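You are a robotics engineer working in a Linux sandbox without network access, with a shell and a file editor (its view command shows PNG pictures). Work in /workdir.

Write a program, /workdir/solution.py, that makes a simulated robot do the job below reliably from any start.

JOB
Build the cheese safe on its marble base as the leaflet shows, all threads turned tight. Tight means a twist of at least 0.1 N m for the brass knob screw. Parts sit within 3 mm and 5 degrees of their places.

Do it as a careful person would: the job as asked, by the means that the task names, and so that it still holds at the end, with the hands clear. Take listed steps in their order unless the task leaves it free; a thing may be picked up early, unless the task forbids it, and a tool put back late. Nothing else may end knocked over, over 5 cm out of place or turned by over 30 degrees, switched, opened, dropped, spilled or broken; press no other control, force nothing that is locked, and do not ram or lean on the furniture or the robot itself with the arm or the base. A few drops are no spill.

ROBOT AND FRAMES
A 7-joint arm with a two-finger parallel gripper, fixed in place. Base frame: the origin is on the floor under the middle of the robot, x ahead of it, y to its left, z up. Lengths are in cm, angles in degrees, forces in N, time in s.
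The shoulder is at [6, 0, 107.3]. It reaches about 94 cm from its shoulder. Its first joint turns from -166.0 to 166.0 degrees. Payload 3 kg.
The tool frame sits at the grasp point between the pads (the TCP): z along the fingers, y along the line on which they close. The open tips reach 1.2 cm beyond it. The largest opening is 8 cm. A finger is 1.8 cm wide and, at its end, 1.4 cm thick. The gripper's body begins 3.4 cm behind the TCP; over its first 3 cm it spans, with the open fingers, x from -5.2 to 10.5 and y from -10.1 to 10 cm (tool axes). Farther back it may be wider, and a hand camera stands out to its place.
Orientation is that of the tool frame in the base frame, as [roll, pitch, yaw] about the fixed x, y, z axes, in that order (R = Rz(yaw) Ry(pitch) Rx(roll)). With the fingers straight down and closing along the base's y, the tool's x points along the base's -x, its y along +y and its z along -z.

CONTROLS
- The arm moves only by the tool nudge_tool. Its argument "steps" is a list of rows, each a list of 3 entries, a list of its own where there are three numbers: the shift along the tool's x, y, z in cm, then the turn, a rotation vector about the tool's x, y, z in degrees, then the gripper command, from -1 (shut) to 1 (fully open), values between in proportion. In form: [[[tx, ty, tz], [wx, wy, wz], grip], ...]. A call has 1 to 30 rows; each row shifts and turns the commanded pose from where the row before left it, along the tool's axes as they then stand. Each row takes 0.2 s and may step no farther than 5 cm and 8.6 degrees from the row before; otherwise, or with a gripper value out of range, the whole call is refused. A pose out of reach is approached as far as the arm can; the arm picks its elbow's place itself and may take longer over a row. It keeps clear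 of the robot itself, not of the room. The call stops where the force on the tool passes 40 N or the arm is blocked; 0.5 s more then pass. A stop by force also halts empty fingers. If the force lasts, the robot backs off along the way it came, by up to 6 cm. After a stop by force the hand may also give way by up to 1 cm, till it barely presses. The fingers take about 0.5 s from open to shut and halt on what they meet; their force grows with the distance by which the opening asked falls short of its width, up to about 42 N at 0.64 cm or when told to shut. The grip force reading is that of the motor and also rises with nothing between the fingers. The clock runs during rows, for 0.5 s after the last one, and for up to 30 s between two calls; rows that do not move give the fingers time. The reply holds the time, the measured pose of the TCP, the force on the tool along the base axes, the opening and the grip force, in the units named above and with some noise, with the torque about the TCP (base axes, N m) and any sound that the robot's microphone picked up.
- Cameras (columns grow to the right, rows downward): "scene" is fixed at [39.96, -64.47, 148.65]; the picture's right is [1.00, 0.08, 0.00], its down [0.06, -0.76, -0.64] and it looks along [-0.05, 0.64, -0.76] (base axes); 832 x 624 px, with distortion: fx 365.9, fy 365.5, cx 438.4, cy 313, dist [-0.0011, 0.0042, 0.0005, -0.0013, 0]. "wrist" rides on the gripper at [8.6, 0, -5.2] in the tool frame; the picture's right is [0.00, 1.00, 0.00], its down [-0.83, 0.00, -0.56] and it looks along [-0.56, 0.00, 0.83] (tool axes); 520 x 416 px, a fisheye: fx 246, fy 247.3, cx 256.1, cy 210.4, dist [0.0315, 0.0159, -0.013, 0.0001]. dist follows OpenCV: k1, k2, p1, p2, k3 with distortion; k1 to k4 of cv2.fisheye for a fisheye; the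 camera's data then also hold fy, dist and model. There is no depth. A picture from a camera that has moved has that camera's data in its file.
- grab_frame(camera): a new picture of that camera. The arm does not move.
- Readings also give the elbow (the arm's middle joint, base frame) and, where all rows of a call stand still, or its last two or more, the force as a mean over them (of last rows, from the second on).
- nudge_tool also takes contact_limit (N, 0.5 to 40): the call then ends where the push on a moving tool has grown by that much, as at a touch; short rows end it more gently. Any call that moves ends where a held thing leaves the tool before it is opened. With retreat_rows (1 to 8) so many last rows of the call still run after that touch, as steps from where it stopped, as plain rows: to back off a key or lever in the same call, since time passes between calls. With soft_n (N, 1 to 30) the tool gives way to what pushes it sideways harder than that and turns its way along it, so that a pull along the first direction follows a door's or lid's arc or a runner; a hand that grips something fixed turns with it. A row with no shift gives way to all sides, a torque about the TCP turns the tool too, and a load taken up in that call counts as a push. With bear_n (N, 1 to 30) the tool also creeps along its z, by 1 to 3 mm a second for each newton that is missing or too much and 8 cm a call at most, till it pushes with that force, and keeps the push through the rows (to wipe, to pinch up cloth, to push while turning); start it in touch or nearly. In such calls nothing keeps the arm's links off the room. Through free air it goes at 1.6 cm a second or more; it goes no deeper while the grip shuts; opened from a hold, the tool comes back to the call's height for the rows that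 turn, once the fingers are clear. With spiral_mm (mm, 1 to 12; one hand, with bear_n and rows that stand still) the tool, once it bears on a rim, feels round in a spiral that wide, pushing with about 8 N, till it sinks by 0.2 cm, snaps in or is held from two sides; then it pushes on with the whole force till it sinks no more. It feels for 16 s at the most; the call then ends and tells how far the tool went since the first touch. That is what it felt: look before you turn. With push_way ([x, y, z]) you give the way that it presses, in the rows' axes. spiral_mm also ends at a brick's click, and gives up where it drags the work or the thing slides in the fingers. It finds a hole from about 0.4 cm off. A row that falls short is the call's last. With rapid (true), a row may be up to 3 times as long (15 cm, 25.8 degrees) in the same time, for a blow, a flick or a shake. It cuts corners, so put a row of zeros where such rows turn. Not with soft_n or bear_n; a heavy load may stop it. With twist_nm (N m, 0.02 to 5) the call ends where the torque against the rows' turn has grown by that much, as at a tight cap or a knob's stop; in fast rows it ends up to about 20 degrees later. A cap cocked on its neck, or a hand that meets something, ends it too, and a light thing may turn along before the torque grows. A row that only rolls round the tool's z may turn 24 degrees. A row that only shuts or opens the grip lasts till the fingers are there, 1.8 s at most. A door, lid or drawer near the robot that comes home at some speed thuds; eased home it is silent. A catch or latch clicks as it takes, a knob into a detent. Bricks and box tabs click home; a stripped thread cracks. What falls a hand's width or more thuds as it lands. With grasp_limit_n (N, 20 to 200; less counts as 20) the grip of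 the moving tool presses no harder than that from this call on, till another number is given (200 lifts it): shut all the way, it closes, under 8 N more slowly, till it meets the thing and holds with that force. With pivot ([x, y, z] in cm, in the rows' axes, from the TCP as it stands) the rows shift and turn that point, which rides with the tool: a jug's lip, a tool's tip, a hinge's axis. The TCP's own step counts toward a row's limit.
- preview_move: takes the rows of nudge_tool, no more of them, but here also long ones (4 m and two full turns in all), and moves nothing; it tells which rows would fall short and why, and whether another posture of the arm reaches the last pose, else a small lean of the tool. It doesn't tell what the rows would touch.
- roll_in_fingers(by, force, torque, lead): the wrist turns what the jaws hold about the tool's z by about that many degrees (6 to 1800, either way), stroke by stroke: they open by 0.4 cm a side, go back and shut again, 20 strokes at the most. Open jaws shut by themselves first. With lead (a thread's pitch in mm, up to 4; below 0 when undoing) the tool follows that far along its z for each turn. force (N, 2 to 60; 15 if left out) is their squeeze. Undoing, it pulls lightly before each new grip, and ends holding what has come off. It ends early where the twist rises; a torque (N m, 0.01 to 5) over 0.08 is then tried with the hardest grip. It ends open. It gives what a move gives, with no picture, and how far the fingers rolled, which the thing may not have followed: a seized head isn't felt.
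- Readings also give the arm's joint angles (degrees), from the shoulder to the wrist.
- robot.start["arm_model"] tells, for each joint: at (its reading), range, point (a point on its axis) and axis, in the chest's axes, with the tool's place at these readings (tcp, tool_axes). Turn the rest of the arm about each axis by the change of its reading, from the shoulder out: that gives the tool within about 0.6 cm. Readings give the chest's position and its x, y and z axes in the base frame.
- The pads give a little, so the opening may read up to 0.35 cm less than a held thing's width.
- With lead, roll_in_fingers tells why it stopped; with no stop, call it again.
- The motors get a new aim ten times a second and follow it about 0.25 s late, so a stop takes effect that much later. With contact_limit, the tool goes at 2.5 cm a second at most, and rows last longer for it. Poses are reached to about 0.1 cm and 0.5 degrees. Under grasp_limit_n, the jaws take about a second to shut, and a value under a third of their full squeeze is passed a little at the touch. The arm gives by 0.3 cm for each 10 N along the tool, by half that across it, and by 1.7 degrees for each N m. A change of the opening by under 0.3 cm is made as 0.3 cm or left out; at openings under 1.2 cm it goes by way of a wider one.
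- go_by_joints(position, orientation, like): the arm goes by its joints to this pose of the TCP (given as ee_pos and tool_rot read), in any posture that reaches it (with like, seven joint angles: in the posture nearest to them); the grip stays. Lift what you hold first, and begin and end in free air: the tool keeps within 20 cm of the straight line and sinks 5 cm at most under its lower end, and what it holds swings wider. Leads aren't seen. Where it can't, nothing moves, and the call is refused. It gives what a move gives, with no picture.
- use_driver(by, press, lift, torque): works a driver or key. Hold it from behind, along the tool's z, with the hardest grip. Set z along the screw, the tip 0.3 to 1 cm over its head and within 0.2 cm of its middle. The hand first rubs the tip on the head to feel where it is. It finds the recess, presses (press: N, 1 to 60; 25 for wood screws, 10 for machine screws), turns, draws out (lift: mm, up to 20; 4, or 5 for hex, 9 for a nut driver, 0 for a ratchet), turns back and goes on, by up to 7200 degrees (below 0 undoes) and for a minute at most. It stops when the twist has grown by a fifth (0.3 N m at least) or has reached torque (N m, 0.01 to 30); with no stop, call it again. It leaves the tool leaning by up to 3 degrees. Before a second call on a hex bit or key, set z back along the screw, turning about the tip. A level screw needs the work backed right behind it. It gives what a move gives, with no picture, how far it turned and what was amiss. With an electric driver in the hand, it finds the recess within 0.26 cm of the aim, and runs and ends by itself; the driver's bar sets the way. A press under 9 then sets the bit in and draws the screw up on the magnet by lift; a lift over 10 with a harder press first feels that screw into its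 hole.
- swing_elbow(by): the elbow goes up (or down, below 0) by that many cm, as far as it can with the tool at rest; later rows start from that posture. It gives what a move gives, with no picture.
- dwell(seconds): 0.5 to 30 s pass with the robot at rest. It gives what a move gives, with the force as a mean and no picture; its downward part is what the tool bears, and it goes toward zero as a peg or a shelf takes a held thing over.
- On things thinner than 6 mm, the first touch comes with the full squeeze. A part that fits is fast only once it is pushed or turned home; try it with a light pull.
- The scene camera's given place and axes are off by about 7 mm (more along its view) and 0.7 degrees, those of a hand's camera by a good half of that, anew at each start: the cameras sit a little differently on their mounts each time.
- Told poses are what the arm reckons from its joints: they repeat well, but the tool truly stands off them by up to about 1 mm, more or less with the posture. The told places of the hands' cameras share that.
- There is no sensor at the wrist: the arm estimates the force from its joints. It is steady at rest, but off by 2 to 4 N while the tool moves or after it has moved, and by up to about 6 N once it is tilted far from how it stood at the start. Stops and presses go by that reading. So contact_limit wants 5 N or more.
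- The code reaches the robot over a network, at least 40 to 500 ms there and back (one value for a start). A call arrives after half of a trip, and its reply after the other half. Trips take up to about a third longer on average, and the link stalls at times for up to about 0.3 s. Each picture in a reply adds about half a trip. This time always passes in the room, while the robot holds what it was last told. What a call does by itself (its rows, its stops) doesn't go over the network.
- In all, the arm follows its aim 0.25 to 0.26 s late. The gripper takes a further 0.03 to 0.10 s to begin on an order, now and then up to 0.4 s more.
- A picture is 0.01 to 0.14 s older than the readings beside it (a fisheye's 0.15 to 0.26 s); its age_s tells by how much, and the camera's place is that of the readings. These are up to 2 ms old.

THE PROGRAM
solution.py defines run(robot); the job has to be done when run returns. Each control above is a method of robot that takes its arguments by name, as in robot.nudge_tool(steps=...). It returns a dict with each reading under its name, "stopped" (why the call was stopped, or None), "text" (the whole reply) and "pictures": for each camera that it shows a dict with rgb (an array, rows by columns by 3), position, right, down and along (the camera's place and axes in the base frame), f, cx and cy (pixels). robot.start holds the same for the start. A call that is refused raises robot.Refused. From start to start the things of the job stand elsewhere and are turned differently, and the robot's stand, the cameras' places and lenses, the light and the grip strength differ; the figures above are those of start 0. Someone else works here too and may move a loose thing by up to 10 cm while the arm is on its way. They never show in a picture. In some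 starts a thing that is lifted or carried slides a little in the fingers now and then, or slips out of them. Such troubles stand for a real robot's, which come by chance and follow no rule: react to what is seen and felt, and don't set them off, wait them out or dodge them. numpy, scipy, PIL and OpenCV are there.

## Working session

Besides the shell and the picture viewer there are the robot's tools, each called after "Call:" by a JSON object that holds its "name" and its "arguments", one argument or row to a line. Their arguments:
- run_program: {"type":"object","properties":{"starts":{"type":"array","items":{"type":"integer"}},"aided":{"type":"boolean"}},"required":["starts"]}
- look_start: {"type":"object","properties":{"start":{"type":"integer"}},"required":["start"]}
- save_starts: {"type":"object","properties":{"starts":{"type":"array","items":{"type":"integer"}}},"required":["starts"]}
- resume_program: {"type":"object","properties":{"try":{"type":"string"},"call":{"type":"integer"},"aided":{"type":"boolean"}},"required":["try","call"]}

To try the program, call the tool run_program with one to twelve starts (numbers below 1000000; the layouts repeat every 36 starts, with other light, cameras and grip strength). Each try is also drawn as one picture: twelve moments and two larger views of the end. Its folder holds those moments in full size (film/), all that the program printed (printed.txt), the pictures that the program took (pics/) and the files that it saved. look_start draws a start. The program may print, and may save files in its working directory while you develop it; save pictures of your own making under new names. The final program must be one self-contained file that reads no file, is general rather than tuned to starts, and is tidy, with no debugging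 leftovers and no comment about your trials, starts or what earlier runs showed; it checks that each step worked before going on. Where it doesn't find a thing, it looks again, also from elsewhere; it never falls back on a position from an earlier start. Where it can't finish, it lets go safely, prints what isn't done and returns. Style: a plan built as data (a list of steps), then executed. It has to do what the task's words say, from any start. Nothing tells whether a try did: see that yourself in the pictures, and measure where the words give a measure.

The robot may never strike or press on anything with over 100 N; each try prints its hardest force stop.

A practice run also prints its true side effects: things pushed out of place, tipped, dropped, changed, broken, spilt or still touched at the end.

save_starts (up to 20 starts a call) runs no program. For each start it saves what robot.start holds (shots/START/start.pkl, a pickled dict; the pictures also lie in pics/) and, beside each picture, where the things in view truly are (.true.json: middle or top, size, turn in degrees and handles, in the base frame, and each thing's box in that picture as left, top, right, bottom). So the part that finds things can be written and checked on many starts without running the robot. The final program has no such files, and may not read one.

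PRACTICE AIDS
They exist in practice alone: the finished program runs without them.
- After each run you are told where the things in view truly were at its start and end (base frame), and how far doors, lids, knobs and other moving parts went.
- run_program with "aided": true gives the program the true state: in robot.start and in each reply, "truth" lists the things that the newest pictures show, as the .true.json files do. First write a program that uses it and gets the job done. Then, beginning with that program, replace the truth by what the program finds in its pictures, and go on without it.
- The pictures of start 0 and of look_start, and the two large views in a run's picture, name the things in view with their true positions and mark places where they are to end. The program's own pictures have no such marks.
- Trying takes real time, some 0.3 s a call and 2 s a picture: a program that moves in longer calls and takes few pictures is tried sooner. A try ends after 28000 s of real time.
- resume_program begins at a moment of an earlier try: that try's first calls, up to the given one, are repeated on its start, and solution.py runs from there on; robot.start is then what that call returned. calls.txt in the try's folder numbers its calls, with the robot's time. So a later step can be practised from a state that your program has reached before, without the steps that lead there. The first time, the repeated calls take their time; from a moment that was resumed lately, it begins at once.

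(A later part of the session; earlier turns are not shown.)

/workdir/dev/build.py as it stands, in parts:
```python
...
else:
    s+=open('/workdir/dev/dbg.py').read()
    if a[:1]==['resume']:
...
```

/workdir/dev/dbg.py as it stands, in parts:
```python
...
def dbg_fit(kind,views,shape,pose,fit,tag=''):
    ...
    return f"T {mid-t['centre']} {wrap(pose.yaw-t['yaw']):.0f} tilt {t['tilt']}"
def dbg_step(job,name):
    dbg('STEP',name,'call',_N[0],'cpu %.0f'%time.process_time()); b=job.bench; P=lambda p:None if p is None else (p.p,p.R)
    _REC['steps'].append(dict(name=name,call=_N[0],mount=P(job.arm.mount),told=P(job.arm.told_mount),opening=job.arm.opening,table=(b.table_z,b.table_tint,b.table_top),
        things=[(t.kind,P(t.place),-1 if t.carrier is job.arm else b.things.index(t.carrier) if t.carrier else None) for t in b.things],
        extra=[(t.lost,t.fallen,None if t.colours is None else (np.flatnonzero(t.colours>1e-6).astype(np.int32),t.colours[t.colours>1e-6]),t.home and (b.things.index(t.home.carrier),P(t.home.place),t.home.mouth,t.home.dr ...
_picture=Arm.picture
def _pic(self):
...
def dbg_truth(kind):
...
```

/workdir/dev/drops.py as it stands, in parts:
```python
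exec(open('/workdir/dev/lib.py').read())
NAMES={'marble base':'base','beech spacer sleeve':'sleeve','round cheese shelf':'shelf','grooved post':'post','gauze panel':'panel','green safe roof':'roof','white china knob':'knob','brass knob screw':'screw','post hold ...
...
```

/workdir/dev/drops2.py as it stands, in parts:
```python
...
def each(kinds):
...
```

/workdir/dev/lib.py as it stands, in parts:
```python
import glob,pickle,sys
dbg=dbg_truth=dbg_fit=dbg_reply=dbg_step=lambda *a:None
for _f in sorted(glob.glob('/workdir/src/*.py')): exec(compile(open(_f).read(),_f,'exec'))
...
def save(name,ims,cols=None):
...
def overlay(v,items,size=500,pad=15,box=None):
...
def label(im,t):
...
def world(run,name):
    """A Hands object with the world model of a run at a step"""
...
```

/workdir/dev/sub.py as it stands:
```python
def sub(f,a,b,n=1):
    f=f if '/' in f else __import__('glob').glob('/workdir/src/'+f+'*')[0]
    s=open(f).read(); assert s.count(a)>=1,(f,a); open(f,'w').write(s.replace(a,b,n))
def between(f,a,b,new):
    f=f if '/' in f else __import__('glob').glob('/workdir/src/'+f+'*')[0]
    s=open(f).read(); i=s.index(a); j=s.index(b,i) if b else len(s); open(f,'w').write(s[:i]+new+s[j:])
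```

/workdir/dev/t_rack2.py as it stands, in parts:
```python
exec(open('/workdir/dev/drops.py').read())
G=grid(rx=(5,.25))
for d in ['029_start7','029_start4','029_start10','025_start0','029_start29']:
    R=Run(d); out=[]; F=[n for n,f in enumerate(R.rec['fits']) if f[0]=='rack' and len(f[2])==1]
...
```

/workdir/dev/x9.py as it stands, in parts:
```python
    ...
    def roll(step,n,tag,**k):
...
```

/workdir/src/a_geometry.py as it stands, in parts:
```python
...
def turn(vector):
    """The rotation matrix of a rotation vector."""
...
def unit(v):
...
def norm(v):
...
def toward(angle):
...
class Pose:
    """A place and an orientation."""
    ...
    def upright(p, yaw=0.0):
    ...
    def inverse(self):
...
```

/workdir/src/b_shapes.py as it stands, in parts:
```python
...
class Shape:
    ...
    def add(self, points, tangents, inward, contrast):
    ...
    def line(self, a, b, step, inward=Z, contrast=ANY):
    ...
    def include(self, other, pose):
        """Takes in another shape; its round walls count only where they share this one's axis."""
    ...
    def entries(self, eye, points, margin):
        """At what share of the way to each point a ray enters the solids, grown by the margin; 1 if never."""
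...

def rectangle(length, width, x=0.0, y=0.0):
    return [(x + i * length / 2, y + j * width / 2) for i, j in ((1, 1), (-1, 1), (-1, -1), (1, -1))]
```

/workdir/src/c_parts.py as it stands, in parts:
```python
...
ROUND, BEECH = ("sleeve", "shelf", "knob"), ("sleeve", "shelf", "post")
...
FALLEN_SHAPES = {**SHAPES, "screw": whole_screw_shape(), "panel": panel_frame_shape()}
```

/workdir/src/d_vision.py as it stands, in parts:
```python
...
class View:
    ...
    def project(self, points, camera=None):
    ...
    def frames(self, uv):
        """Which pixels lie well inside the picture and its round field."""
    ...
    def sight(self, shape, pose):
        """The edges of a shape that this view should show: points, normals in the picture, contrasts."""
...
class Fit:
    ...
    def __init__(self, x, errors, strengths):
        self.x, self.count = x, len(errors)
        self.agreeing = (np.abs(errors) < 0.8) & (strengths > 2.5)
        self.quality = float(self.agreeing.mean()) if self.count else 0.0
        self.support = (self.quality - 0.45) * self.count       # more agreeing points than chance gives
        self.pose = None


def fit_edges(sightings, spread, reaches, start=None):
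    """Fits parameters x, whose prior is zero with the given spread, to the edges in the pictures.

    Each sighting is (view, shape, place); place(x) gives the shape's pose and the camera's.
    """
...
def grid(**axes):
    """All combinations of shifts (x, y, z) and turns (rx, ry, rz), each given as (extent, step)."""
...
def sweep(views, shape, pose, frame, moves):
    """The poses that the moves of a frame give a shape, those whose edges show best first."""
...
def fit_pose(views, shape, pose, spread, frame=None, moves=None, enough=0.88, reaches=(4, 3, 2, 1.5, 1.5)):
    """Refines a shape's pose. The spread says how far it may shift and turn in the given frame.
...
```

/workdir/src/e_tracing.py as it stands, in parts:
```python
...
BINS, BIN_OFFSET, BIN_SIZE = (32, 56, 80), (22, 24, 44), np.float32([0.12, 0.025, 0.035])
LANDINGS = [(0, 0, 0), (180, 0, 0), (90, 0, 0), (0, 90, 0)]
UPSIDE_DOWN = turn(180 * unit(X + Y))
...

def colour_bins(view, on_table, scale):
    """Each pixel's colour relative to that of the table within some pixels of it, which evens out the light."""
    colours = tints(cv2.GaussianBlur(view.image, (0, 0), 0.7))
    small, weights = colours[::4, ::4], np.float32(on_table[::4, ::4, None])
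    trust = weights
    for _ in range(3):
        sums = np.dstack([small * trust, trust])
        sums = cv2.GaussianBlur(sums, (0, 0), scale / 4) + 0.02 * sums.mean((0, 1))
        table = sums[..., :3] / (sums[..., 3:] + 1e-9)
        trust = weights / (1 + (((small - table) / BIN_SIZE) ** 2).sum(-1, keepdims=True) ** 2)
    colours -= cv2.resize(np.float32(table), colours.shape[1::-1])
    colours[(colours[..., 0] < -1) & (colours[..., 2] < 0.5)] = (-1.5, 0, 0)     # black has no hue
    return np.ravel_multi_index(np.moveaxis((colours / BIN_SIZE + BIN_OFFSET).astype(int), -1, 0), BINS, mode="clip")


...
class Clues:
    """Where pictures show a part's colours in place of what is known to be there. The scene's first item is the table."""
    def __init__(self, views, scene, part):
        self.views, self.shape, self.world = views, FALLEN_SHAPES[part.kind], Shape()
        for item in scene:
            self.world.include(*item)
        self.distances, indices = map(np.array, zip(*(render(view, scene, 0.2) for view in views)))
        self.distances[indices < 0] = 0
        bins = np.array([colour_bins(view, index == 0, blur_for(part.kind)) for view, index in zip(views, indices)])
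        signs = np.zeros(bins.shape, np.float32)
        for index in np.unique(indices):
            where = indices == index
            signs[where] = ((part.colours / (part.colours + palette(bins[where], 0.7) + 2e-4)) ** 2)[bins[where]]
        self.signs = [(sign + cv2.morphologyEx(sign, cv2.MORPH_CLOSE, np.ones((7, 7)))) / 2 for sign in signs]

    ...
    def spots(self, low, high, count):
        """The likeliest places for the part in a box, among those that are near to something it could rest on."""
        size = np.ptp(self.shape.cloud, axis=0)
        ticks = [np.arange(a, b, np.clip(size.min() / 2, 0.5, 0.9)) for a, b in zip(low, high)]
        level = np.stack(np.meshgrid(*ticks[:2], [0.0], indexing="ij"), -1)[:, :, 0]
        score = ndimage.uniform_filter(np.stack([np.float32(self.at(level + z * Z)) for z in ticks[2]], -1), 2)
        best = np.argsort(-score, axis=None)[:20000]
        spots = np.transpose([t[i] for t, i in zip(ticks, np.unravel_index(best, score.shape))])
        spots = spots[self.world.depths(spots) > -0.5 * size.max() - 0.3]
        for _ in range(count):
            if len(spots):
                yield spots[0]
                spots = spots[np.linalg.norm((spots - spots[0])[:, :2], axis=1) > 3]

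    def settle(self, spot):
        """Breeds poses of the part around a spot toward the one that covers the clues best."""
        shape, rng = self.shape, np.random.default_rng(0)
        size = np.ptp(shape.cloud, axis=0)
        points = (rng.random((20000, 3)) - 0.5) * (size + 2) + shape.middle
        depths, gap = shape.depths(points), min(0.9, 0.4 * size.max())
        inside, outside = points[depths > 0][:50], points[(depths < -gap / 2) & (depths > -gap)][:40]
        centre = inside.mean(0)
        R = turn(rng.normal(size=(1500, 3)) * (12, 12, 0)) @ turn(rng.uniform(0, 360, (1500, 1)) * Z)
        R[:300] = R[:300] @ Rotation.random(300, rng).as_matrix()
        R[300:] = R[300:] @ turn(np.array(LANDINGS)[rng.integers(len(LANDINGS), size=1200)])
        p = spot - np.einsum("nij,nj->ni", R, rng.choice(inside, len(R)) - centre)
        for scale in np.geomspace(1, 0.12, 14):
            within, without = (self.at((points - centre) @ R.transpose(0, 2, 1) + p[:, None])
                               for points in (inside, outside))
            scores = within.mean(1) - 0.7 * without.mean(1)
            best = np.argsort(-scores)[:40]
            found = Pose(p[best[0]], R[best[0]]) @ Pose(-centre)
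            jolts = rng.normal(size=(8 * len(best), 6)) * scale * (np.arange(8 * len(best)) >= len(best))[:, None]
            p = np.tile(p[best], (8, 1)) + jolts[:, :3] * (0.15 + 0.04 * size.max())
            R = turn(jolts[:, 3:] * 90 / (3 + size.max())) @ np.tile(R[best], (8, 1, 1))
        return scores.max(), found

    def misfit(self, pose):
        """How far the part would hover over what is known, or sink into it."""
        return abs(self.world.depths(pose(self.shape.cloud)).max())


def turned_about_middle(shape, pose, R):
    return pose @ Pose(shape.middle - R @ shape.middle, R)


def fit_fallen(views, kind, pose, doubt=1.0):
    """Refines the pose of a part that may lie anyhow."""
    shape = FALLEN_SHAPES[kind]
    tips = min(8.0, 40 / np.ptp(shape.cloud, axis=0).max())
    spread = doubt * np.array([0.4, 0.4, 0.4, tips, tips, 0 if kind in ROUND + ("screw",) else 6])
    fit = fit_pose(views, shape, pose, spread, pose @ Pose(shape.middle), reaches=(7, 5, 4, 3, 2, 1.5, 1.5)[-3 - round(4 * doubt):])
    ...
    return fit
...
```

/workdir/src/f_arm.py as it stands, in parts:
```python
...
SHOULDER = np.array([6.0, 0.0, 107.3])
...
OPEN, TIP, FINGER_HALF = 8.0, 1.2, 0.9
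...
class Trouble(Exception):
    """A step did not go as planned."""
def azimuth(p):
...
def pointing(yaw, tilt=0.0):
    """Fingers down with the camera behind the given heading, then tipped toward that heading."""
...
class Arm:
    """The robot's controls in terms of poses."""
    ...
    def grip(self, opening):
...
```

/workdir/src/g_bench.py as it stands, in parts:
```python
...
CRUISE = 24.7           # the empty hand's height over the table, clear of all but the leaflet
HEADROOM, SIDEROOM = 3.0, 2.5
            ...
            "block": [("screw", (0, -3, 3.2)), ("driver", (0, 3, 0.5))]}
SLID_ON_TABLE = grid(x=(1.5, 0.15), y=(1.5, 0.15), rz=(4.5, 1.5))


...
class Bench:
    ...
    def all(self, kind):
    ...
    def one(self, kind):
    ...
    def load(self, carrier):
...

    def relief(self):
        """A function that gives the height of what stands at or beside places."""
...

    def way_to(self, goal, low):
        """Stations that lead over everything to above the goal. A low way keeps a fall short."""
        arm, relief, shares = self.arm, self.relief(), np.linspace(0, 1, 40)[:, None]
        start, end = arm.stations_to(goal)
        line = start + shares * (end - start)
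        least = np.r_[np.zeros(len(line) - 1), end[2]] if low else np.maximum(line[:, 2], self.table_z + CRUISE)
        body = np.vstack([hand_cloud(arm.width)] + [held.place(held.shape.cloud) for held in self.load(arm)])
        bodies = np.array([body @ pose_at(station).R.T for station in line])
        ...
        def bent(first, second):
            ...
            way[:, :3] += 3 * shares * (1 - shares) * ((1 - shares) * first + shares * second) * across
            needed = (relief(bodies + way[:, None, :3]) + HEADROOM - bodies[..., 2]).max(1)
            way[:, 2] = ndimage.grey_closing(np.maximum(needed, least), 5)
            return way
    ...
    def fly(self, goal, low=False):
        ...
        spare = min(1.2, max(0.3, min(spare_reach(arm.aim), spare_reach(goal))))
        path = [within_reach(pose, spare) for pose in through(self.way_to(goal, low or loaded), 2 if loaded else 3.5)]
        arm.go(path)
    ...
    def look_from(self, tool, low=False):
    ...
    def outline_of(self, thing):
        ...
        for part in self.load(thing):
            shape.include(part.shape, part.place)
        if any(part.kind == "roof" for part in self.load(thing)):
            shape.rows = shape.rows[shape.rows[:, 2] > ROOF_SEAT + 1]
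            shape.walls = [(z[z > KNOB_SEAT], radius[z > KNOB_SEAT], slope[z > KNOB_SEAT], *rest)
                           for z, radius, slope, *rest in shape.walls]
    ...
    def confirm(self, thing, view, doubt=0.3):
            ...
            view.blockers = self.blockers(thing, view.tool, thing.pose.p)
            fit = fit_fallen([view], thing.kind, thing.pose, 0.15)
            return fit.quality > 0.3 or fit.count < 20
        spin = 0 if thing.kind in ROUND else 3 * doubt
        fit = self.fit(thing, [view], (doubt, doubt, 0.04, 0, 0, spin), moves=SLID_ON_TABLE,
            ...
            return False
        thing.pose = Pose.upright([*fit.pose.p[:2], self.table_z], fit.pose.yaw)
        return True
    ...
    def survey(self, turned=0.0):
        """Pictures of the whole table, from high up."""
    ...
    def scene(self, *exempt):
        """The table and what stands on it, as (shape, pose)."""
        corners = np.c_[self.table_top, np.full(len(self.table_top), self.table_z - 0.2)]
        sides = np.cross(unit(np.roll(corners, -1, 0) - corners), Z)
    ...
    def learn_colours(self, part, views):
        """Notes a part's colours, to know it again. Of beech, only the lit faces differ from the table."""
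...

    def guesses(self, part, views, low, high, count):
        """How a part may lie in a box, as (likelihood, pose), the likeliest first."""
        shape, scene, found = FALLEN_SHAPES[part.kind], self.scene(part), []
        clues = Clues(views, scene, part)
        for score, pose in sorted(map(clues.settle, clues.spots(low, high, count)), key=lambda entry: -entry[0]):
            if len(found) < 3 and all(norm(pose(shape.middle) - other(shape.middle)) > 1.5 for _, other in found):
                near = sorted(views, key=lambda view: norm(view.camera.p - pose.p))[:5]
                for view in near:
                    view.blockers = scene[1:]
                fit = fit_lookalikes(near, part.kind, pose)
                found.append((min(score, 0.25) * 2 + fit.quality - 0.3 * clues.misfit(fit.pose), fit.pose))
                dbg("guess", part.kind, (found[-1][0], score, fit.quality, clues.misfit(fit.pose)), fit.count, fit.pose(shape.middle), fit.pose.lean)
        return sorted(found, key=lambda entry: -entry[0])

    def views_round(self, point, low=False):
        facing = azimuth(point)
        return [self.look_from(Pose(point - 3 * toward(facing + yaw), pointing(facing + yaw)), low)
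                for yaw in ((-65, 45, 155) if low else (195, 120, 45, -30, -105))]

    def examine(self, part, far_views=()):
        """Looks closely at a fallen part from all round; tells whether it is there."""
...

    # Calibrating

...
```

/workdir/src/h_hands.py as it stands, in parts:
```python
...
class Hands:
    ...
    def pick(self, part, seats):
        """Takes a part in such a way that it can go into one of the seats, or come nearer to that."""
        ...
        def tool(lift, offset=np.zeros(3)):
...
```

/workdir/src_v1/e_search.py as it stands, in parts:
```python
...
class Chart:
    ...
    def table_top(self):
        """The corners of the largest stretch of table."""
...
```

```bash
cd /workdir; cp -r src /tmp/src_029; cat > /tmp/ed.py <<'E'
exec(open('/workdir/dev/sub.py').read())
# --- rack alone, panels one by one, knob room
sub('g_','''            shape.include(part.shape, part.place)
        if any(''','''            shape.include(part.shape, part.place)
        if thing.kind == "rack":        # panels lean in its slots
            shape.rows = thing.shape.rows
        if any(''')
between('g_','        spin = 0 if thing.kind in ROUND else 3 * doubt','        thing.pose = Pose.upright([*fit','''        spin, least = 0 if thing.kind in ROUND else 3 * doubt, 0.72 if thing.kind == "rack" else 0.58
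        fit = self.fit(thing, [view], (doubt, doubt, 0.04, 0, 0, spin), moves=SLID_ON_TABLE,
                       enough=least + (0.16 if doubt > 0.25 else 0.02))
        if fit.quality < least or fit.count < 20:
            return False
''')
# --- relief
sub('b_','''def rectangle(''','''class Relief:
    """The heights of some (shape, pose) items over a floor, as a map."""

    STEP, CORNER, SIZE = 0.25, np.array([-50, -75]), 760

    def __init__(self, items, floor):
        self.heights = np.full((self.SIZE, self.SIZE), floor, np.float32)
        for shape, pose in items:
            corners, back = self.cells(pose(shape.cloud)), pose.inverse()
            i, j = np.mgrid[tuple(slice(c.min(), c.max() + 1) for c in corners)].reshape(2, -1)
            feet = np.c_[self.CORNER + self.STEP * np.c_[i, j], np.zeros(len(i))]
            tops = 1e6 * (1 - shape.entries(back(feet.mean(0) + 1e6 * Z), back(feet), 0))
            self.heights[i, j] = np.maximum(self.heights[i, j], tops)

    def cells(self, points):
        cells = np.clip((points[..., :2] - self.CORNER) / self.STEP + 0.5, 0, self.SIZE - 1).astype(int)
        return cells[..., 0], cells[..., 1]

    def widened(self, by):
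        """With everything wider by so much on each side, or narrower if it is below zero."""
        relief, size = copy(self), 2 * round(abs(by) / self.STEP) + 1
        disc = cv2.getStructuringElement(cv2.MORPH_ELLIPSE, (size, size))
        relief.heights = (cv2.dilate if by > 0 else cv2.erode)(self.heights, disc)
        return relief

    def at(self, points):
        return self.heights[self.cells(points)]

    def gap(self, points):
        """How far a body of points is over the relief."""
        return (points[..., 2] - self.at(points)).min(-1)


def rectangle(''')
between('g_','    def relief(self):','    def way_to','')
sub('g_','''        arm, relief, shares = self.arm, self.relief(), np.linspace(0, 1, 40)[:, None]
''','''        arm, shares = self.arm, np.linspace(0, 1, 40)[:, None]
        relief = Relief(self.scene()[1:], self.table_z).widened(SIDEROOM)
''')
sub('g_','''            needed = (relief(bodies + way[:, None, :3]) + HEADROOM - bodies[..., 2]).max(1)
''','''            needed = way[:, 2] + HEADROOM - relief.gap(bodies + way[:, None, :3])
''')
sub('g_','np.full(len(self.table_top), self.table_z - 0.2)]','np.full(len(self.table_top), self.table_z)]')
between('e_t','LANDINGS = ','\n\ndef colour_bins','''UPRIGHT, UPSIDE_DOWN, ON_SIDE = np.eye(3), turn(180 * unit(X + Y)), turn(90 * X)
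# How a part may lie on something level. Any other way counts as leaning.
LANDINGS = {"sleeve": [UPRIGHT, ON_SIDE], "shelf": [UPRIGHT], "post": [UPRIGHT, ON_SIDE], "panel": [ON_SIDE],
            "roof": [UPRIGHT], "knob": [UPRIGHT, UPSIDE_DOWN, ON_SIDE], "screw": [UPSIDE_DOWN, turn(77 * X)],
            "driver": [ON_SIDE]}
# The turns about its middle after which a part fills about the same space.
LOOKALIKES = {"post": [turn(a * Z) for a in range(45, 360, 45)], "driver": [turn(90 * Z)], "panel": [turn(90 * Y)],
              "roof": [turn(45 * Z)], "screw": [UPSIDE_DOWN]}
''')
between('e_t','        self.views, self.shape, self.world = views','        self.distances, indices','''        self.views, self.kind, self.shape = views, part.kind, FALLEN_SHAPES[part.kind]
        self.relief = Relief(scene, 0)
''')
between('e_t','        spots = spots[self.world.depths','        for _ in range(count)','''        spots = spots[spots[:, 2] - self.relief.widened(2).at(spots) < size.max() + 0.3]
''')
between('e_t','    def settle(self, spot):','def turned_about_middle','''    def settle(self, spot):
        """Breeds resting poses around a spot toward those that cover the clues best.

        Gives (score, pose, whether it is level) for each of the part's landings, and for leaning.
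        """
        shape, rng, relief = self.shape, np.random.default_rng(0), self.relief.widened(-0.25)
        size = np.ptp(shape.cloud, axis=0)
        points = (rng.random((20000, 3)) - 0.5) * (size + 2) + shape.middle
        depths, gap = shape.depths(points), min(0.9, 0.4 * size.max())
        inside, outside = points[depths > 0][:50], points[(depths < -gap / 2) & (depths > -gap)][:40]
        centre, found = inside.mean(0), []
        for landing in LANDINGS[self.kind] + [None]:
            level = landing is not None
            R = turn(rng.uniform(0, 360, (200, 1)) * Z) @ landing if level else Rotation.random(1000, rng).as_matrix()
            p = spot - np.einsum("nij,nj->ni", R, rng.choice(inside, len(R)) - centre)
            for scale in np.geomspace(1, 0.12, 14):
                turns = R.transpose(0, 2, 1)
                p[:, 2] -= relief.gap((shape.cloud - centre) @ turns + p[:, None])
                within, without = (self.at((points - centre) @ turns + p[:, None]) for points in (inside, outside))
                scores = within.mean(1) - 0.7 * without.mean(1)
                best = np.argsort(-scores)[:12 if level else 40]
                pose = Pose(p[best[0]], R[best[0]]) @ Pose(-centre)
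                jolts = rng.normal(size=(8 * len(best), 6)) * scale * (1, 1, 0, not level, not level, 1)
                jolts[:len(best)] = 0
                p = np.tile(p[best], (8, 1)) + jolts[:, :3] * (0.15 + 0.04 * size.max())
                R = turn(jolts[:, 3:] * 90 / (3 + size.max())) @ np.tile(R[best], (8, 1, 1))
            found.append((scores.max(), pose, level))
        return found

    def misfit(self, pose):
        """How far the part would hover over what is known, or sink into it."""
        points = pose(self.shape.cloud)
        return max(self.relief.widened(0.5).gap(points), -self.relief.widened(-0.5).gap(points), 0)


''')
between('e_t','def fit_fallen(',None,'''def fit_fallen(views, kind, pose, level=False, doubt=1.0):
    """Refines the pose of a part that may lie anyhow, or that stays as level as it is."""
    shape = FALLEN_SHAPES[kind]
    tips, spin = min(8.0, 40 / np.ptp(shape.cloud, axis=0).max()), 0 if kind in ROUND + ("screw",) else 6
    frame = Pose(pose(shape.middle), None if level else pose.R)
    spread = doubt * np.array([0.4, 0.4, 0, 0, 0, 6] if level else [0.4, 0.4, 0.4, tips, tips, spin])
    fit = fit_pose(views, shape, pose, spread, frame, reaches=(7, 5, 4, 3, 2, 1.5, 1.5)[-3 - round(4 * doubt):])
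    dbg_fit(kind, views, shape, pose, fit, "fallen")
    return fit


def fit_lookalikes(views, kind, pose, level):
    """Of the poses that fill about the same space, the one whose edges fit best."""
    return max((fit_fallen(views, kind, turned_about_middle(FALLEN_SHAPES[kind], pose, R), level)
                for R in [np.eye(3)] + LOOKALIKES.get(kind, [])), key=lambda fit: fit.support)
''')
sub('g_','fit_fallen([view], thing.kind, thing.pose, 0.15)','fit_fallen([view], thing.kind, thing.pose, doubt=0.15)')
between('g_','    def guesses(self','    def views_round','''    def guesses(self, part, views, low, high, count):
        """How a part may lie in a box, as (likelihood, pose), the likeliest first."""
        shape, scene, found = FALLEN_SHAPES[part.kind], self.scene(part), []
        clues = Clues(views, scene, part)
        settled = sorted((way for spot in clues.spots(low, high, count) for way in clues.settle(spot)),
                         key=lambda way: -way[0])
        tried = []
        for score, pose, level in settled:
            middle = pose(shape.middle)
            if len(tried) < 7 and score > 0.25 * settled[0][0] and all(norm(middle - m) > 1.5 or l != (level, round(pose.lean) * level) for m, l in tried):
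                tried.append((middle, (level, round(pose.lean) * level)))
                near = sorted(views, key=lambda view: norm(view.camera.p - pose.p))[:5]
                for view in near:
                    view.blockers = scene[1:]
                fit = fit_lookalikes(near, part.kind, pose, level)
                found.append((min(score, 0.25) * 2 + fit.quality - 0.3 * clues.misfit(fit.pose), fit.pose))
                dbg("guess", part.kind, (found[-1][0], score, fit.quality, clues.misfit(fit.pose)), fit.count, fit.pose(shape.middle), fit.pose.lean, level)
        return sorted(found, key=lambda entry: -entry[0])

''')
E
python3 /tmp/ed.py
cat > dev/t_find.py <<'E'
exec(open('/workdir/dev/drops2.py').read())
import time
ims=[]; LOG=[]
def dbg(*a): LOG.append(a)
for r,k,c,b,part,V,P,cache in each(sys.argv[1].split(',')):
    t0=time.time(); sh=FALLEN_SHAPES[k]; f=c['fell'].p; tz=b.table_z; LOG.clear()
    G=b.guesses(part,V,(f[0]-22,f[1]-22,tz+.3),(f[0]+22,f[1]+22,tz+19),7)
    L=sorted(LOG,key=lambda a:-a[2][0]); E=[norm(g(sh.middle)-c['truth']['centre']) for _,g in G]
    if min(E)<1.2: g=G[int(np.argmin(E))][1]; pickle.dump((g.p,g.R),open(cache,'wb'))
    print(r[9:],k,' | '.join('%.2f(s%.2f q%.2f m%.1f)%s e%.1f'%(*l[2],'L' if l[-1] else 'f',e) for l,e in list(zip(L,E))[:3]),'min e%.1f'%min(E),'tilt %.0f/%d'%(G[0][1].lean,c['truth']['tilt']),'t%.0f'%(time.time()-t0),flush=True)
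    v=max(V,key=lambda v:len(v.sight(sh,G[0][1])[0]))
    ims+=[label(overlay(v,[(sh,G[0][1])],200),r[9:])]
save('found_'+sys.argv[1].split(',')[0],ims,7)
E
export OMP_NUM_THREADS=1 OPENBLAS_NUM_THREADS=1; (python3 dev/t_find.py post,screw,driver > /tmp/f1.txt 2>&1 &  python3 dev/t_find.py sleeve,knob,shelf,panel > /tmp/f2.txt 2>&1; wait); sort -k2,2 -s /tmp/f1.txt /tmp/f2.txt
```

```text
13 driver 0.86(s0.34 q0.36 m0.0)L e9.2 | 0.80(s0.30 q0.30 m-0.0)L e18.6 | 0.77(s0.31 q0.27 m0.0)f e18.8 min e9.1 tilt 90/164 t7
16 driver 0.98(s0.30 q0.48 m-0.0)L e23.7 | 0.94(s0.26 q0.48 m0.1)f e5.4 | 0.93(s0.35 q0.43 m0.0)f e4.7 min e4.3 tilt 90/0 t7
22 driver 1.03(s0.36 q0.53 m0.0)f e0.5 | 0.99(s0.35 q0.49 m0.0)f e0.5 | 0.88(s0.33 q0.38 m0.0)L e1.2 min e0.5 tilt 98/96 t8
25 driver 0.98(s0.40 q0.52 m0.1)f e11.3 | 0.98(s0.38 q0.50 m0.1)L e12.0 | 0.97(s0.40 q0.50 m0.1)f e12.4 min e0.1 tilt 89/158 t8
28 driver 1.24(s0.42 q0.74 m0.0)f e0.4 | 0.90(s0.25 q0.40 m-0.0)L e5.8 | 0.83(s0.42 q0.33 m0.0)L e10.5 min e0.4 tilt 87/43 t7
3 driver 0.79(s0.21 q0.37 m0.0)f e18.4 | 0.73(s0.23 q0.26 m0.0)L e9.2 | 0.73(s0.31 q0.23 m-0.0)L e10.7 min e5.4 tilt 95/101 t7
8 driver 0.96(s0.28 q0.46 m0.0)L e1.1 | 0.95(s0.27 q0.45 m0.0)f e3.8 | 0.91(s0.25 q0.41 m0.0)L e12.5 min e1.1 tilt 90/135 t5
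13 knob 0.88(s0.37 q0.38 m0.0)f e1.2 | 0.86(s0.35 q0.36 m0.0)L e0.9 | 0.72(s0.36 q0.22 m0.0)L e23.6 min e0.9 tilt 66/0 t7
16 knob 0.83(s0.24 q0.35 m0.0)f e35.5 | 0.79(s0.26 q0.29 m0.0)L e21.3 | 0.79(s0.23 q0.32 m0.0)L e21.2 min e18.8 tilt 152/180 t7
19 knob 0.94(s0.39 q0.44 m0.0)L e0.2 | 0.94(s0.39 q0.44 m0.0)L e0.1 | 0.81(s0.42 q0.31 m0.0)L e1.0 min e0.1 tilt 0/13 t7
25 knob 1.35(s0.44 q0.85 m0.0)L e0.1 | 0.93(s0.41 q0.43 m0.0)L e0.1 | 0.82(s0.42 q0.32 m0.0)L e0.5 min e0.1 tilt 0/2 t7
3 knob 0.80(s0.27 q0.30 m-0.0)L e10.6 | 0.80(s0.30 q0.31 m0.1)f e22.7 | 0.79(s0.30 q0.29 m0.0)L e22.9 min e1.0 tilt 180/0 t7
13 panel 0.95(s0.36 q0.46 m0.0)f e0.2 | 0.47(s0.23 q0.08 m0.2)f e2.2 | 0.40(s0.20 q0.07 m0.2)f e6.8 min e0.2 tilt 90/90 t7
16 panel 0.75(s0.25 q0.25 m0.0)f e2.2 | 0.75(s0.25 q0.28 m0.1)f e2.1 | 0.59(s0.21 q0.17 m0.0)f e4.1 min e2.1 tilt 90/0 t8
19 panel 1.12(s0.31 q0.66 m0.1)f e0.1 | 0.78(s0.23 q0.31 m-0.0)L e1.1 | 0.75(s0.25 q0.29 m0.1)f e2.0 min e0.1 tilt 90/90 t8
22 panel 1.20(s0.48 q0.72 m0.0)f e0.1 | 1.19(s0.39 q0.69 m-0.0)L e0.2 | 0.68(s0.30 q0.22 m0.1)f e3.9 min e0.1 tilt 88/92 t7
25 panel 1.18(s0.55 q0.73 m0.2)f e0.1 | 1.06(s0.49 q0.56 m-0.0)L e0.2 min e0.1 tilt 89/90 t6
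28 panel 1.17(s0.41 q0.71 m0.1)f e0.1 | 1.04(s0.40 q0.54 m-0.0)L e0.2 | 0.66(s0.26 q0.16 m0.0)f e7.3 min e0.1 tilt 89/90 t8
3 panel 0.96(s0.30 q0.49 m0.1)f e0.1 | 0.62(s0.23 q0.19 m0.1)f e5.5 | 0.48(s0.16 q0.15 m0.0)f e11.5 min e0.1 tilt 28/28 t8
8 panel 1.03(s0.38 q0.56 m0.1)f e0.1 | 0.65(s0.26 q0.22 m0.2)f e2.5 | 0.59(s0.22 q0.16 m0.0)f e8.1 min e0.1 tilt 160/20 t8
13 post 1.27(s0.38 q0.77 m0.0)L e0.2 | 1.27(s0.42 q0.77 m0.0)f e0.2 | 1.02(s0.34 q0.52 m0.0)L e1.6 min e0.2 tilt 90/90 t16
16 post 1.27(s0.31 q0.77 m0.0)f e0.1 | 0.93(s0.30 q0.43 m0.0)L e0.4 | 0.87(s0.22 q0.43 m0.0)L e2.6 min e0.1 tilt 87/93 t15
19 post 1.21(s0.29 q0.71 m0.0)f e0.0 | 1.10(s0.26 q0.60 m0.0)L e0.1 | 0.90(s0.20 q0.49 m0.0)f e20.3 min e0.0 tilt 94/86 t16
22 post 1.29(s0.48 q0.83 m0.1)f e0.2 | 1.27(s0.43 q0.77 m0.0)L e0.1 | 0.80(s0.23 q0.34 m0.0)L e5.4 min e0.1 tilt 90/90 t17
25 post 1.09(s0.39 q0.59 m0.0)L e0.2 | 1.03(s0.44 q0.53 m0.0)f e0.4 | 0.92(s0.24 q0.45 m0.0)L e3.7 min e0.2 tilt 90/92 t17
28 post 1.32(s0.26 q0.82 m0.0)f e0.1 | 1.02(s0.21 q0.60 m0.0)L e0.7 | 0.74(s0.17 q0.40 m0.0)f e24.7 min e0.1 tilt 90/90 t15
3 post 0.80(s0.26 q0.41 m0.4)f e5.5 | 0.78(s0.22 q0.34 m0.0)L e5.9 | 0.72(s0.19 q0.34 m0.0)f e27.9 min e1.8 tilt 41/90 t16
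8 post 0.78(s0.21 q0.41 m0.2)f e0.8 | 0.69(s0.15 q0.39 m0.0)L e1.3 | 0.68(s0.15 q0.39 m0.0)L e5.4 min e0.8 tilt 20/26 t11
16 screw 1.06(s0.56 q0.58 m0.1)f e15.1 | 1.00(s0.52 q0.50 m0.0)L e15.5 | 0.98(s0.50 q0.48 m0.0)L e15.1 min e9.5 tilt 81/77 t6
19 screw 1.05(s0.45 q0.55 m0.0)L e20.5 | 0.97(s0.42 q0.47 m0.0)L e3.9 | 0.94(s0.47 q0.47 m0.1)f e20.6 min e3.9 tilt 77/0 t8
22 screw 1.06(s0.37 q0.63 m0.2)f e20.6 | 1.06(s0.33 q0.56 m0.0)L e0.9 | 0.99(s0.34 q0.49 m0.0)L e20.7 min e0.5 tilt 29/72 t8
25 screw 1.31(s0.48 q0.81 m0.0)L e0.1 | 1.30(s0.48 q0.81 m0.0)f e0.1 | 1.08(s0.50 q0.58 m0.0)L e10.6 min e0.1 tilt 180/180 t8
28 screw 1.01(s0.42 q0.51 m0.0)L e1.2 | 0.92(s0.42 q0.44 m0.1)f e11.8 | 0.88(s0.41 q0.38 m-0.0)L e13.9 min e1.2 tilt 180/0 t7
13 shelf 1.39(s0.45 q0.89 m0.0)f e0.5 | 0.88(s0.39 q0.38 m0.0)L e1.9 | 0.81(s0.41 q0.31 m0.0)f e4.1 min e0.5 tilt 169/169 t5
16 shelf 1.47(s0.40 q0.97 m-0.0)L e0.1 | 1.47(s0.39 q0.97 m0.0)f e0.1 | 1.43(s0.39 q0.93 m0.0)f e1.3 min e0.1 tilt 0/0 t6
22 shelf 1.49(s0.34 q0.99 m-0.0)L e0.0 | 1.47(s0.35 q0.98 m0.0)f e0.0 | 0.94(s0.26 q0.44 m0.0)f e2.4 min e0.0 tilt 0/0 t6
25 shelf 1.49(s0.26 q0.99 m0.0)f e0.1 | 0.99(s0.25 q0.50 m0.0)L e0.3 | 0.77(s0.30 q0.32 m0.2)f e3.3 min e0.1 tilt 0/0 t6
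28 shelf 0.77(s0.23 q0.36 m0.2)f e3.1 | 0.77(s0.21 q0.35 m-0.0)L e1.5 | 0.73(s0.21 q0.31 m0.0)f e12.2 min e1.3 tilt 116/17 t6
3 shelf 0.90(s0.23 q0.46 m0.1)f e27.5 | 0.82(s0.26 q0.41 m0.3)f e12.3 | 0.76(s0.24 q0.37 m0.3)f e15.3 min e12.3 tilt 72/19 t6
8 shelf 0.78(s0.25 q0.28 m0.0)L e10.8 | 0.77(s0.26 q0.27 m-0.0)L e6.9 | 0.77(s0.24 q0.29 m-0.0)L e14.4 min e6.9 tilt 0/25 t6
13 sleeve 1.33(s0.60 q0.83 m0.0)f e0.2 | 1.32(s0.55 q0.82 m0.0)L e0.2 | 0.82(s0.51 q0.32 m0.0)L e1.3 min e0.2 tilt 91/91 t6
16 sleeve 1.32(s0.68 q0.82 m0.0)L e0.1 | 1.31(s0.70 q0.82 m0.0)f e0.1 | 0.86(s0.52 q0.36 m0.0)L e1.2 min e0.1 tilt 90/90 t6
22 sleeve 0.89(s0.24 q0.40 m0.0)f e2.0 | 0.74(s0.20 q0.33 m0.0)L e1.5 | 0.72(s0.21 q0.29 m0.0)L e1.1 min e1.1 tilt 157/90 t7
25 sleeve 1.31(s0.54 q0.81 m0.0)f e0.1 | 1.30(s0.52 q0.80 m0.0)L e0.1 | 0.95(s0.46 q0.45 m0.0)L e0.9 min e0.1 tilt 91/90 t7
28 sleeve 1.27(s0.60 q0.77 m0.0)f e0.0 | 1.27(s0.55 q0.77 m0.0)L e0.1 | 1.10(s0.28 q0.60 m0.0)f e27.0 min e0.0 tilt 91/90 t6
8 sleeve 1.33(s0.61 q0.83 m0.0)L e0.2 | 1.29(s0.62 q0.80 m0.0)f e0.2 | 0.85(s0.49 q0.35 m0.0)L e0.9 min e0.2 tilt 90/91 t6
```

```bash
cd /workdir; cat > /tmp/ed.py <<'E'
exec(open('/workdir/dev/sub.py').read())
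between('e_t','def fit_lookalikes(',None,'''def fit_lookalikes(views, kind, pose, level):
    """Of the poses that fill about the same space, the one whose edges fit best."""
    best = max((fit_fallen(views, kind, turned_about_middle(FALLEN_SHAPES[kind], pose, R), level)
                for R in [np.eye(3)] + LOOKALIKES.get(kind, [])), key=lambda fit: fit.support)
    return fit_fallen(views, kind, best.pose, doubt=0.3)
''')
sub('e_t','''        Gives (score, pose, whether it is level) for each of the part's landings, and for leaning.
''','''        Gives the best score, and (pose, whether it is level) for each of the part's landings and for leaning.
''')
sub('e_t','''            found.append((scores.max(), pose, level))
        return found
''','''            score, found = max(score, scores.max()), found + [(pose, level)]
        return score, found
''')
sub('e_t','centre, found = inside.mean(0), []','centre, score, found = inside.mean(0), 0.0, []')
between('g_','    def guesses(self','    # Calibrating','''    def guesses(self, part, views, low, high, count, hunch=None):
        """How a part may lie in a box, as (colour score, edge fit) for the three likeliest spots and for a hunch."""
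        shape, scene, found = FALLEN_SHAPES[part.kind], self.scene(part), []
        clues = Clues(views, scene, part)
        settled = sorted(map(clues.settle, clues.spots(low, high, count)), key=lambda entry: -entry[0])
        for score, ways in settled:
            middle = ways[-1][0](shape.middle)
            if len(found) < 4 and all(norm(middle - fit.pose(shape.middle)) > 1.0 for _, fit in found):
                near = sorted(views, key=lambda view: norm(view.camera.p - middle))[:5]
                for view in near:
                    view.blockers = scene[1:]
                fits = [fit_lookalikes(near, part.kind, *way) for way in ways + [(hunch, False)] * bool(hunch and not found)]
                for fit in fits:
                    fit.quality -= 0.3 * clues.misfit(fit.pose)
                found.append((score, max(fits, key=lambda fit: fit.support)))
                dbg("guess", part.kind, (score, found[-1][1].quality), found[-1][1].count, found[-1][1].pose(shape.middle), found[-1][1].pose.lean, tuple(fit.quality for fit in fits))
        dbg_guess(self, part, views, low, high, count, hunch)
        return found

    def views_round(self, point, low=False):
        facing = azimuth(point)
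        return [self.look_from(Pose(point - 3 * toward(facing + yaw), pointing(facing + yaw)), low)
                for yaw in ((-65, 45, 155) if low else (195, 120, 45, -30, -105))]

    def examine(self, part, far_views=()):
        """Looks closely at a fallen part from all round, from over its full length; tells whether it is there."""
        shape = FALLEN_SHAPES[part.kind]
        middle, size = part.pose(shape.middle), np.ptp(shape.cloud, axis=0).max()
        over = np.r_[middle[:2], part.pose(shape.cloud)[:, 2].min() + min(size, 13) + 4]
        views = self.views_round(over, low=True) + list(far_views)
        found = self.guesses(part, views, middle - size / 3 - 1, middle + size / 3 + 1, 2, part.pose)
        dbg_truth(part.kind)
        fits = [fit for _, fit in found if fit.quality > 0.52]
        if fits:
            part.pose = max(fits, key=lambda fit: fit.support).pose
        return bool(fits)

    def trace(self, part):
        """Finds a part however it lies: near where it was last known to be, or else anywhere on the table."""
        self.arm.grip(OPEN)
        fell = np.r_[part.pose.p[:2], self.table_z + 0.3]
        part.carrier, part.place, part.lost, part.fallen = None, Pose(fell), True, True
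        views = self.views_round(fell)
        dbg("TRACE", part.kind, fell); dbg_truth(part.kind)
        for low, high in ((fell[:2] - 22, fell[:2] + 22), (self.table_top.min(0), self.table_top.max(0))):
            found = self.guesses(part, views, [*low, fell[2]], [*high, fell[2] + 19], 9)
            for _, fit in sorted(found, key=lambda e: 0.005 * norm(e[1].pose.p - fell) - e[0] - e[1].quality):
                if norm(fit.pose.p - SHOULDER) < 100:
                    part.place, part.lost = fit.pose, False
                    if self.examine(part, views[:5:2]):
                        return
                    part.place, part.lost = Pose(fell), True
            if len(views) == 5:
                views += self.survey()
        raise Trouble(f"the {part.kind} was not found again")

''')
sub('d_','''        self.support = (self.quality - 0.45) * self.count       # more agreeing points than chance gives
        self.pose = None
''','''        self.pose = None

    @property
    def support(self):
        """How many more points agree than chance would give."""
        return (self.quality - 0.45) * self.count
''')
sub('g_','''        least = np.r_[np.zeros(len(line) - 1), end[2]] if low else np.maximum(line[:, 2], self.table_z + CRUISE)
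''','''        least = np.maximum(line[:, 2], self.table_z + CRUISE)
        if self.load(arm) or low:
            least = np.r_[np.full(len(line) - 1, low * end[2]), end[2]]
''')
sub('g_','''        """Stations that lead over everything to above the goal. A low way keeps a fall short."""''','''        """Stations that lead over everything to above the goal.

        A held part is carried low, to keep a fall short. The empty hand cruises, or if low keeps the goal's height.
        """''')
sub('g_','self.way_to(goal, low or loaded)','self.way_to(goal, low)')
# dev
sub('/workdir/dev/lib.py','dbg=dbg_truth=','dbg=dbg_guess=dbg_truth=')
sub('/workdir/dev/dbg.py','''def dbg_step(job,name):''','''def _state(b):
    P=lambda p:None if p is None else (p.p,p.R)
    return dict(call=_N[0],mount=P(b.arm.mount),told=P(b.arm.told_mount),opening=b.arm.opening,table=(b.table_z,b.table_tint,b.table_top),
        things=[(t.kind,P(t.place),-1 if t.carrier is b.arm else b.things.index(t.carrier) if t.carrier else None) for t in b.things],
        extra=[(t.lost,t.fallen,None if t.colours is None or not(t.lost or t.fallen or t.carrier is b.arm or t.kind in('driver','screw')) else (np.flatnonzero(t.colours>1e-6).astype(np.int32),t.colours[t.colours>1e-6]),t.home and (b.things.index(t.home.carrier),P(t.home.place),t.home.mouth,t.home.drop)) for t in b.things])
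def dbg_guess(b,part,views,low,high,count,hunch):
    _REC.setdefault('guesses',[]).append(dict(_state(b),part=b.things.index(part),views=[v.index for v in views],box=(np.array(low),np.array(high),count),hunch=hunch and (hunch.p,hunch.R)))
def dbg_step(job,name):''')
between('/workdir/dev/dbg.py',"    _REC['steps'].append(dict(name",'_picture=Arm.picture',"""    _REC['steps'].append(dict(_state(b),name=name,was=P(job.block_was))); _STEP[0]=name; _JOB[0]=job
_STEP=[None]; _JOB=[None]
""")
E
python3 /tmp/ed.py
cat > dev/t_find29.py <<'E'
exec(open('/workdir/dev/drops.py').read())
import re,time
def dbg(*a): print('     ',*[round(float(x),2) if isinstance(x,(float,np.floating)) else tuple(round(float(y),2) for y in x) if isinstance(x,tuple) else x for x in a])
for s in sys.argv[1].split(','):
    L=open(f'/workdir/runs/029_start{s}/trace.txt').read().split('\n'); view=step=None; pick=None; done=set()
    for n,l in enumerate(L):
        if l.startswith('STEP'): step=l[5:l.index(' call')]
        if l.startswith('   view'): view=int(l.split()[1])
        if l.startswith('width') and step not in done and pick is None or l.startswith('width') and pick[0]!=step: pick=(step,view,l.split()[1])
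        if l.startswith('TRACE') and step not in done:
            done.add(step); kind=l.split()[1]; R,b,h=world('029_start'+s,step); fell=np.array([float(x) for x in re.findall(r'[-\d.]+',l[l.index('['):])])
            P=[R.view(pick[1]-1),R.view(pick[1])]; part=min([t for t in b.all(kind) if t.carrier is not b.one('base')],key=lambda t:norm((t.pose.p-P[1].tool.p)[:2]))
            b.learn_colours(part,P); part.carrier,part.place,part.lost=None,Pose(fell),True
            V=[R.view(i) for i in range(view-4,view+1)]; print(s,step,L[n+1]); t0=time.time()
            G=b.guesses(part,V,fell-(22,22,0),fell+(22,22,19),9); print('  t%.0f close'%(time.time()-t0))
            pose=max(G,key=lambda e:e[0]+e[1].quality)[1].pose; sh=FALLEN_SHAPES[kind]; m=pose(sh.middle); size=np.ptp(sh.cloud,axis=0).max()
            b.guesses(part,[R.view(i) for i in range(view+1,view+4)]+V[::2],m-size/3-1,m+size/3+1,2,pose)
E
export OMP_NUM_THREADS=1 OPENBLAS_NUM_THREADS=1; (python3 dev/t_find29.py 8,12,7 > /tmp/f1.txt 2>&1 &  python3 dev/t_find29.py 28,6 > /tmp/f2.txt 2>&1; wait); cat /tmp/f1.txt /tmp/f2.txt
```

```text
8 set post 1 TRUTH post [([26.0, 43.4, 80.0], -76.0, 0)]
      guess post (0.22, 0.81) 800 [26.065 43.415 79.956] 179.95 (0.73, 0.39, 0.81)
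      guess post (0.19, 0.53) 391 [ 7.036 13.35  78.412] 51.87 (0.27, 0.32, 0.53)
      guess post (0.18, 0.38) 406 [22.864 52.097 92.794] 0.23 (0.38, 0.39, 0.29)
      guess post (0.18, 0.37) 597 [24.98  47.902 87.883] 89.72 (0.36, 0.37, 0.28)
  t17 close
      guess post (0.21, 0.9) 778 [26.086 43.432 80.01 ] 0.15 (0.9, 0.33, 0.45, 0.88)
      guess post (0.18, 0.31) 598 [23.18  37.283 75.146] 90.08 (0.33, 0.31, 0.22)
12 set post 4 TRUTH post [([45.6, 65.3, 80.0], 172.0, 0)]
      guess post (0.33, 0.84) 759 [45.704 65.342 80.085] 0.07 (0.84, 0.12, 0.42)
      guess post (0.33, 0.49) 531 [55.65  47.404 80.057] 0.32 (0.49, 0.36, 0.04)
      guess post (0.32, 0.44) 612 [55.838 48.38  80.02 ] 0.3 (0.44, 0.36, 0.03)
      guess post (0.32, 0.46) 468 [50.983 41.497 80.114] 0.31 (0.46, 0.35, 0.01)
  t16 close
      guess post (0.35, 0.88) 729 [45.692 65.324 80.089] 0.2 (0.54, 0.42, 0.44, 0.88)
7 slide in panel 4 TRUTH panel [([67.0, 45.2, 76.9], -37.0, 90)]
      guess panel (0.3, 0.77) 442 [66.966 45.205 76.872] 89.64 (0.77, 0.75)
      guess panel (0.27, 0.77) 442 [66.966 45.205 76.872] 90.35 (0.77, 0.3)
      guess panel (0.26, 0.77) 442 [66.967 45.205 76.874] 89.64 (0.77, 0.16)
      guess panel (0.13, 0.08) 627 [58.697 48.185 86.423] 89.91 (0.08, -0.32)
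  t6 close
      guess panel (0.31, 0.7) 444 [66.97  45.183 76.868] 90.17 (0.7, 0.68, 0.67)
28 slide the sleeve over the rod TRUTH sleeve [([37.8, 35.7, 76.1], 90.0, 0)]
      guess sleeve (0.17, 0.86) 448 [37.718 35.7   76.149] 0.25 (0.86, 0.3, 0.86)
      guess sleeve (0.09, 0.37) 374 [27.836 48.987 76.65 ] 1.0 (0.37, 0.37, 0.21)
      guess sleeve (0.08, 0.23) 322 [57.23  28.096 78.708] 0.44 (0.23, 0.25, 0.01)
      guess sleeve (0.08, 0.29) 397 [24.822 50.721 76.936] 89.42 (-0.21, 0.29, 0.14)
  t9 close
      guess sleeve (0.2, 0.88) 447 [37.735 35.705 76.117] 0.33 (0.37, 0.32, 0.22, 0.88)
28 set post 3 TRUTH post [([28.4, 52.0, 80.0], 9.0, 0)]
      guess post (0.29, 0.5) 845 [28.519 51.325 80.029] 0.16 (0.5, 0.36, 0.38)
      guess post (0.13, 0.3) 796 [24.184 52.292 80.027] 0.37 (0.3, 0.17, 0.17)
      guess post (0.11, 0.47) 483 [50.444 57.797 82.301] 0.24 (0.47, 0.35, 0.35)
      guess post (0.11, 0.62) 135 [11.141 65.297 82.228] 0.05 (0.62, -1.07, 0.25)
  t23 close
      guess post (0.25, 0.53) 293 [28.606 51.481 80.001] 1.27 (0.47, 0.35, 0.4, 0.53)
6 slide the sleeve over the rod TRUTH sleeve [([60.6, 36.3, 75.2], 43.0, 90)]
      guess sleeve (0.57, 0.75) 434 [60.435 36.337 75.187] 91.07 (0.33, 0.71, 0.75)
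      guess sleeve (0.17, 0.37) 449 [68.761 39.539 75.134] 90.24 (0.37, 0.37, 0.04)
      guess sleeve (0.16, 0.46) 182 [54.386 15.088 77.801] 90.22 (0.29, 0.3, 0.46)
      guess sleeve (0.16, 0.31) 224 [80.146 39.256 92.314] 0.36 (0.31, 0.25, 0.31)
  t8 close
      guess sleeve (0.55, 0.71) 448 [60.45  36.358 75.137] 90.91 (0.29, 0.71, 0.69, 0.69)
```

```bash
cd /workdir; cat > /tmp/ed.py <<'E'
exec(open('/workdir/dev/sub.py').read())
between('e_t','def fit_lookalikes(',None,'''def fit_lookalikes(views, kind, pose, level):
    """Of the poses nearby that fill about the same space, the one whose edges fit best."""
    shape, fits = FALLEN_SHAPES[kind], []
    for R in [np.eye(3)] + LOOKALIKES.get(kind, []):
        start = turned_about_middle(shape, pose, R)
        if level:
            start = next(sweep(views, shape, start, Pose(start(shape.middle)), SLID_ON_TABLE), start)
        fits.append(fit_fallen(views, kind, start, level, 0.5 if level else 1.0))
    return fit_fallen(views, kind, max(fits, key=lambda fit: fit.support).pose, doubt=0.3)
''')
sub('g_','SLID_ON_TABLE = grid(x=(1.5, 0.15), y=(1.5, 0.15), rz=(4.5, 1.5))\n','')
sub('e_t','UPRIGHT, UPSIDE_DOWN,','SLID_ON_TABLE = grid(x=(1.5, 0.15), y=(1.5, 0.15), rz=(4.5, 1.5))\nUPRIGHT, UPSIDE_DOWN,')
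E
python3 /tmp/ed.py
export OMP_NUM_THREADS=1 OPENBLAS_NUM_THREADS=1; (python3 dev/t_find29.py 8,12,7 > /tmp/f1.txt 2>&1 &  python3 dev/t_find29.py 28,6 > /tmp/f2.txt 2>&1; wait); cat /tmp/f1.txt /tmp/f2.txt | grep -A1 "TRUTH\|close" | grep -v '^--'
```

```text
8 set post 1 TRUTH post [([26.0, 43.4, 80.0], -76.0, 0)]
      guess post (0.22, 0.81) 844 [26.065 43.414 79.955] 0.05 (0.81, 0.39, 0.81)
  t29 close
      guess post (0.22, 0.89) 778 [26.086 43.432 80.01 ] 0.15 (0.89, 0.38, 0.44, 0.89)
12 set post 4 TRUTH post [([45.6, 65.3, 80.0], 172.0, 0)]
      guess post (0.33, 0.84) 759 [45.704 65.343 80.087] 0.07 (0.84, -0.29, 0.42)
  t31 close
      guess post (0.34, 0.88) 729 [45.692 65.324 80.089] 0.2 (0.87, 0.47, 0.47, 0.88)
7 slide in panel 4 TRUTH panel [([67.0, 45.2, 76.9], -37.0, 90)]
      guess panel (0.3, 0.77) 442 [66.966 45.206 76.873] 89.64 (0.77, 0.75)
  t10 close
      guess panel (0.29, 0.7) 444 [66.971 45.181 76.871] 90.15 (0.7, 0.69, 0.68)
28 slide the sleeve over the rod TRUTH sleeve [([37.8, 35.7, 76.1], 90.0, 0)]
      guess sleeve (0.17, 0.86) 448 [37.718 35.7   76.149] 0.27 (0.86, 0.41, 0.86)
  t8 close
      guess sleeve (0.2, 0.87) 447 [37.735 35.705 76.117] 0.32 (0.87, 0.33, 0.19, 0.87)
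28 set post 3 TRUTH post [([28.4, 52.0, 80.0], 9.0, 0)]
      guess post (0.29, 0.86) 811 [28.453 51.986 80.025] 0.05 (0.86, 0.36, 0.38)
  t29 close
      guess post (0.25, 0.88) 358 [28.461 51.974 80.021] 0.12 (0.88, 0.21, 0.38, 0.87)
6 slide the sleeve over the rod TRUTH sleeve [([60.6, 36.3, 75.2], 43.0, 90)]
      guess sleeve (0.57, 0.75) 434 [60.435 36.337 75.187] 91.07 (0.36, 0.71, 0.75)
  t10 close
      guess sleeve (0.55, 0.71) 448 [60.449 36.358 75.139] 90.98 (0.36, 0.71, 0.69, 0.69)
```

```bash
cd /workdir; cat > /tmp/v.py <<'E'
exec(open('/workdir/dev/lib.py').read())
ims=[]
for s in (7,29,4,10,8,12):
    R,b,h=world(f'029_start{s}','find the parts')
    C=np.c_[b.table_top,np.full(len(b.table_top),b.table_z)]
    pts=np.vstack([a+np.linspace(0,1,int(norm(c-a)/1.5)+2)[:,None]*(c-a) for a,c in zip(C,np.roll(C,-1,0))])
    near=pts[np.linalg.norm((pts-SHOULDER)[:,:2],axis=1).argmin()]
    V=[R.view(i) for i in range(13)]; v=min(V[3:9],key=lambda v:norm(v.camera.p-near))
    im=np.clip(v.image,0,255).astype(np.uint8).copy()
    for u in v.project(pts)[v.frames(v.project(pts))]: cv2.circle(im,(int(u[0]),int(u[1])),1,(255,0,0),-1)
    ims.append(label(im,'%d r%.0f az%.0f'%(s,norm((near-SHOULDER)[:2]),azimuth(near))))
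save('edge',ims,3)
E
python3 /tmp/v.py
```

```text
(no output)
```

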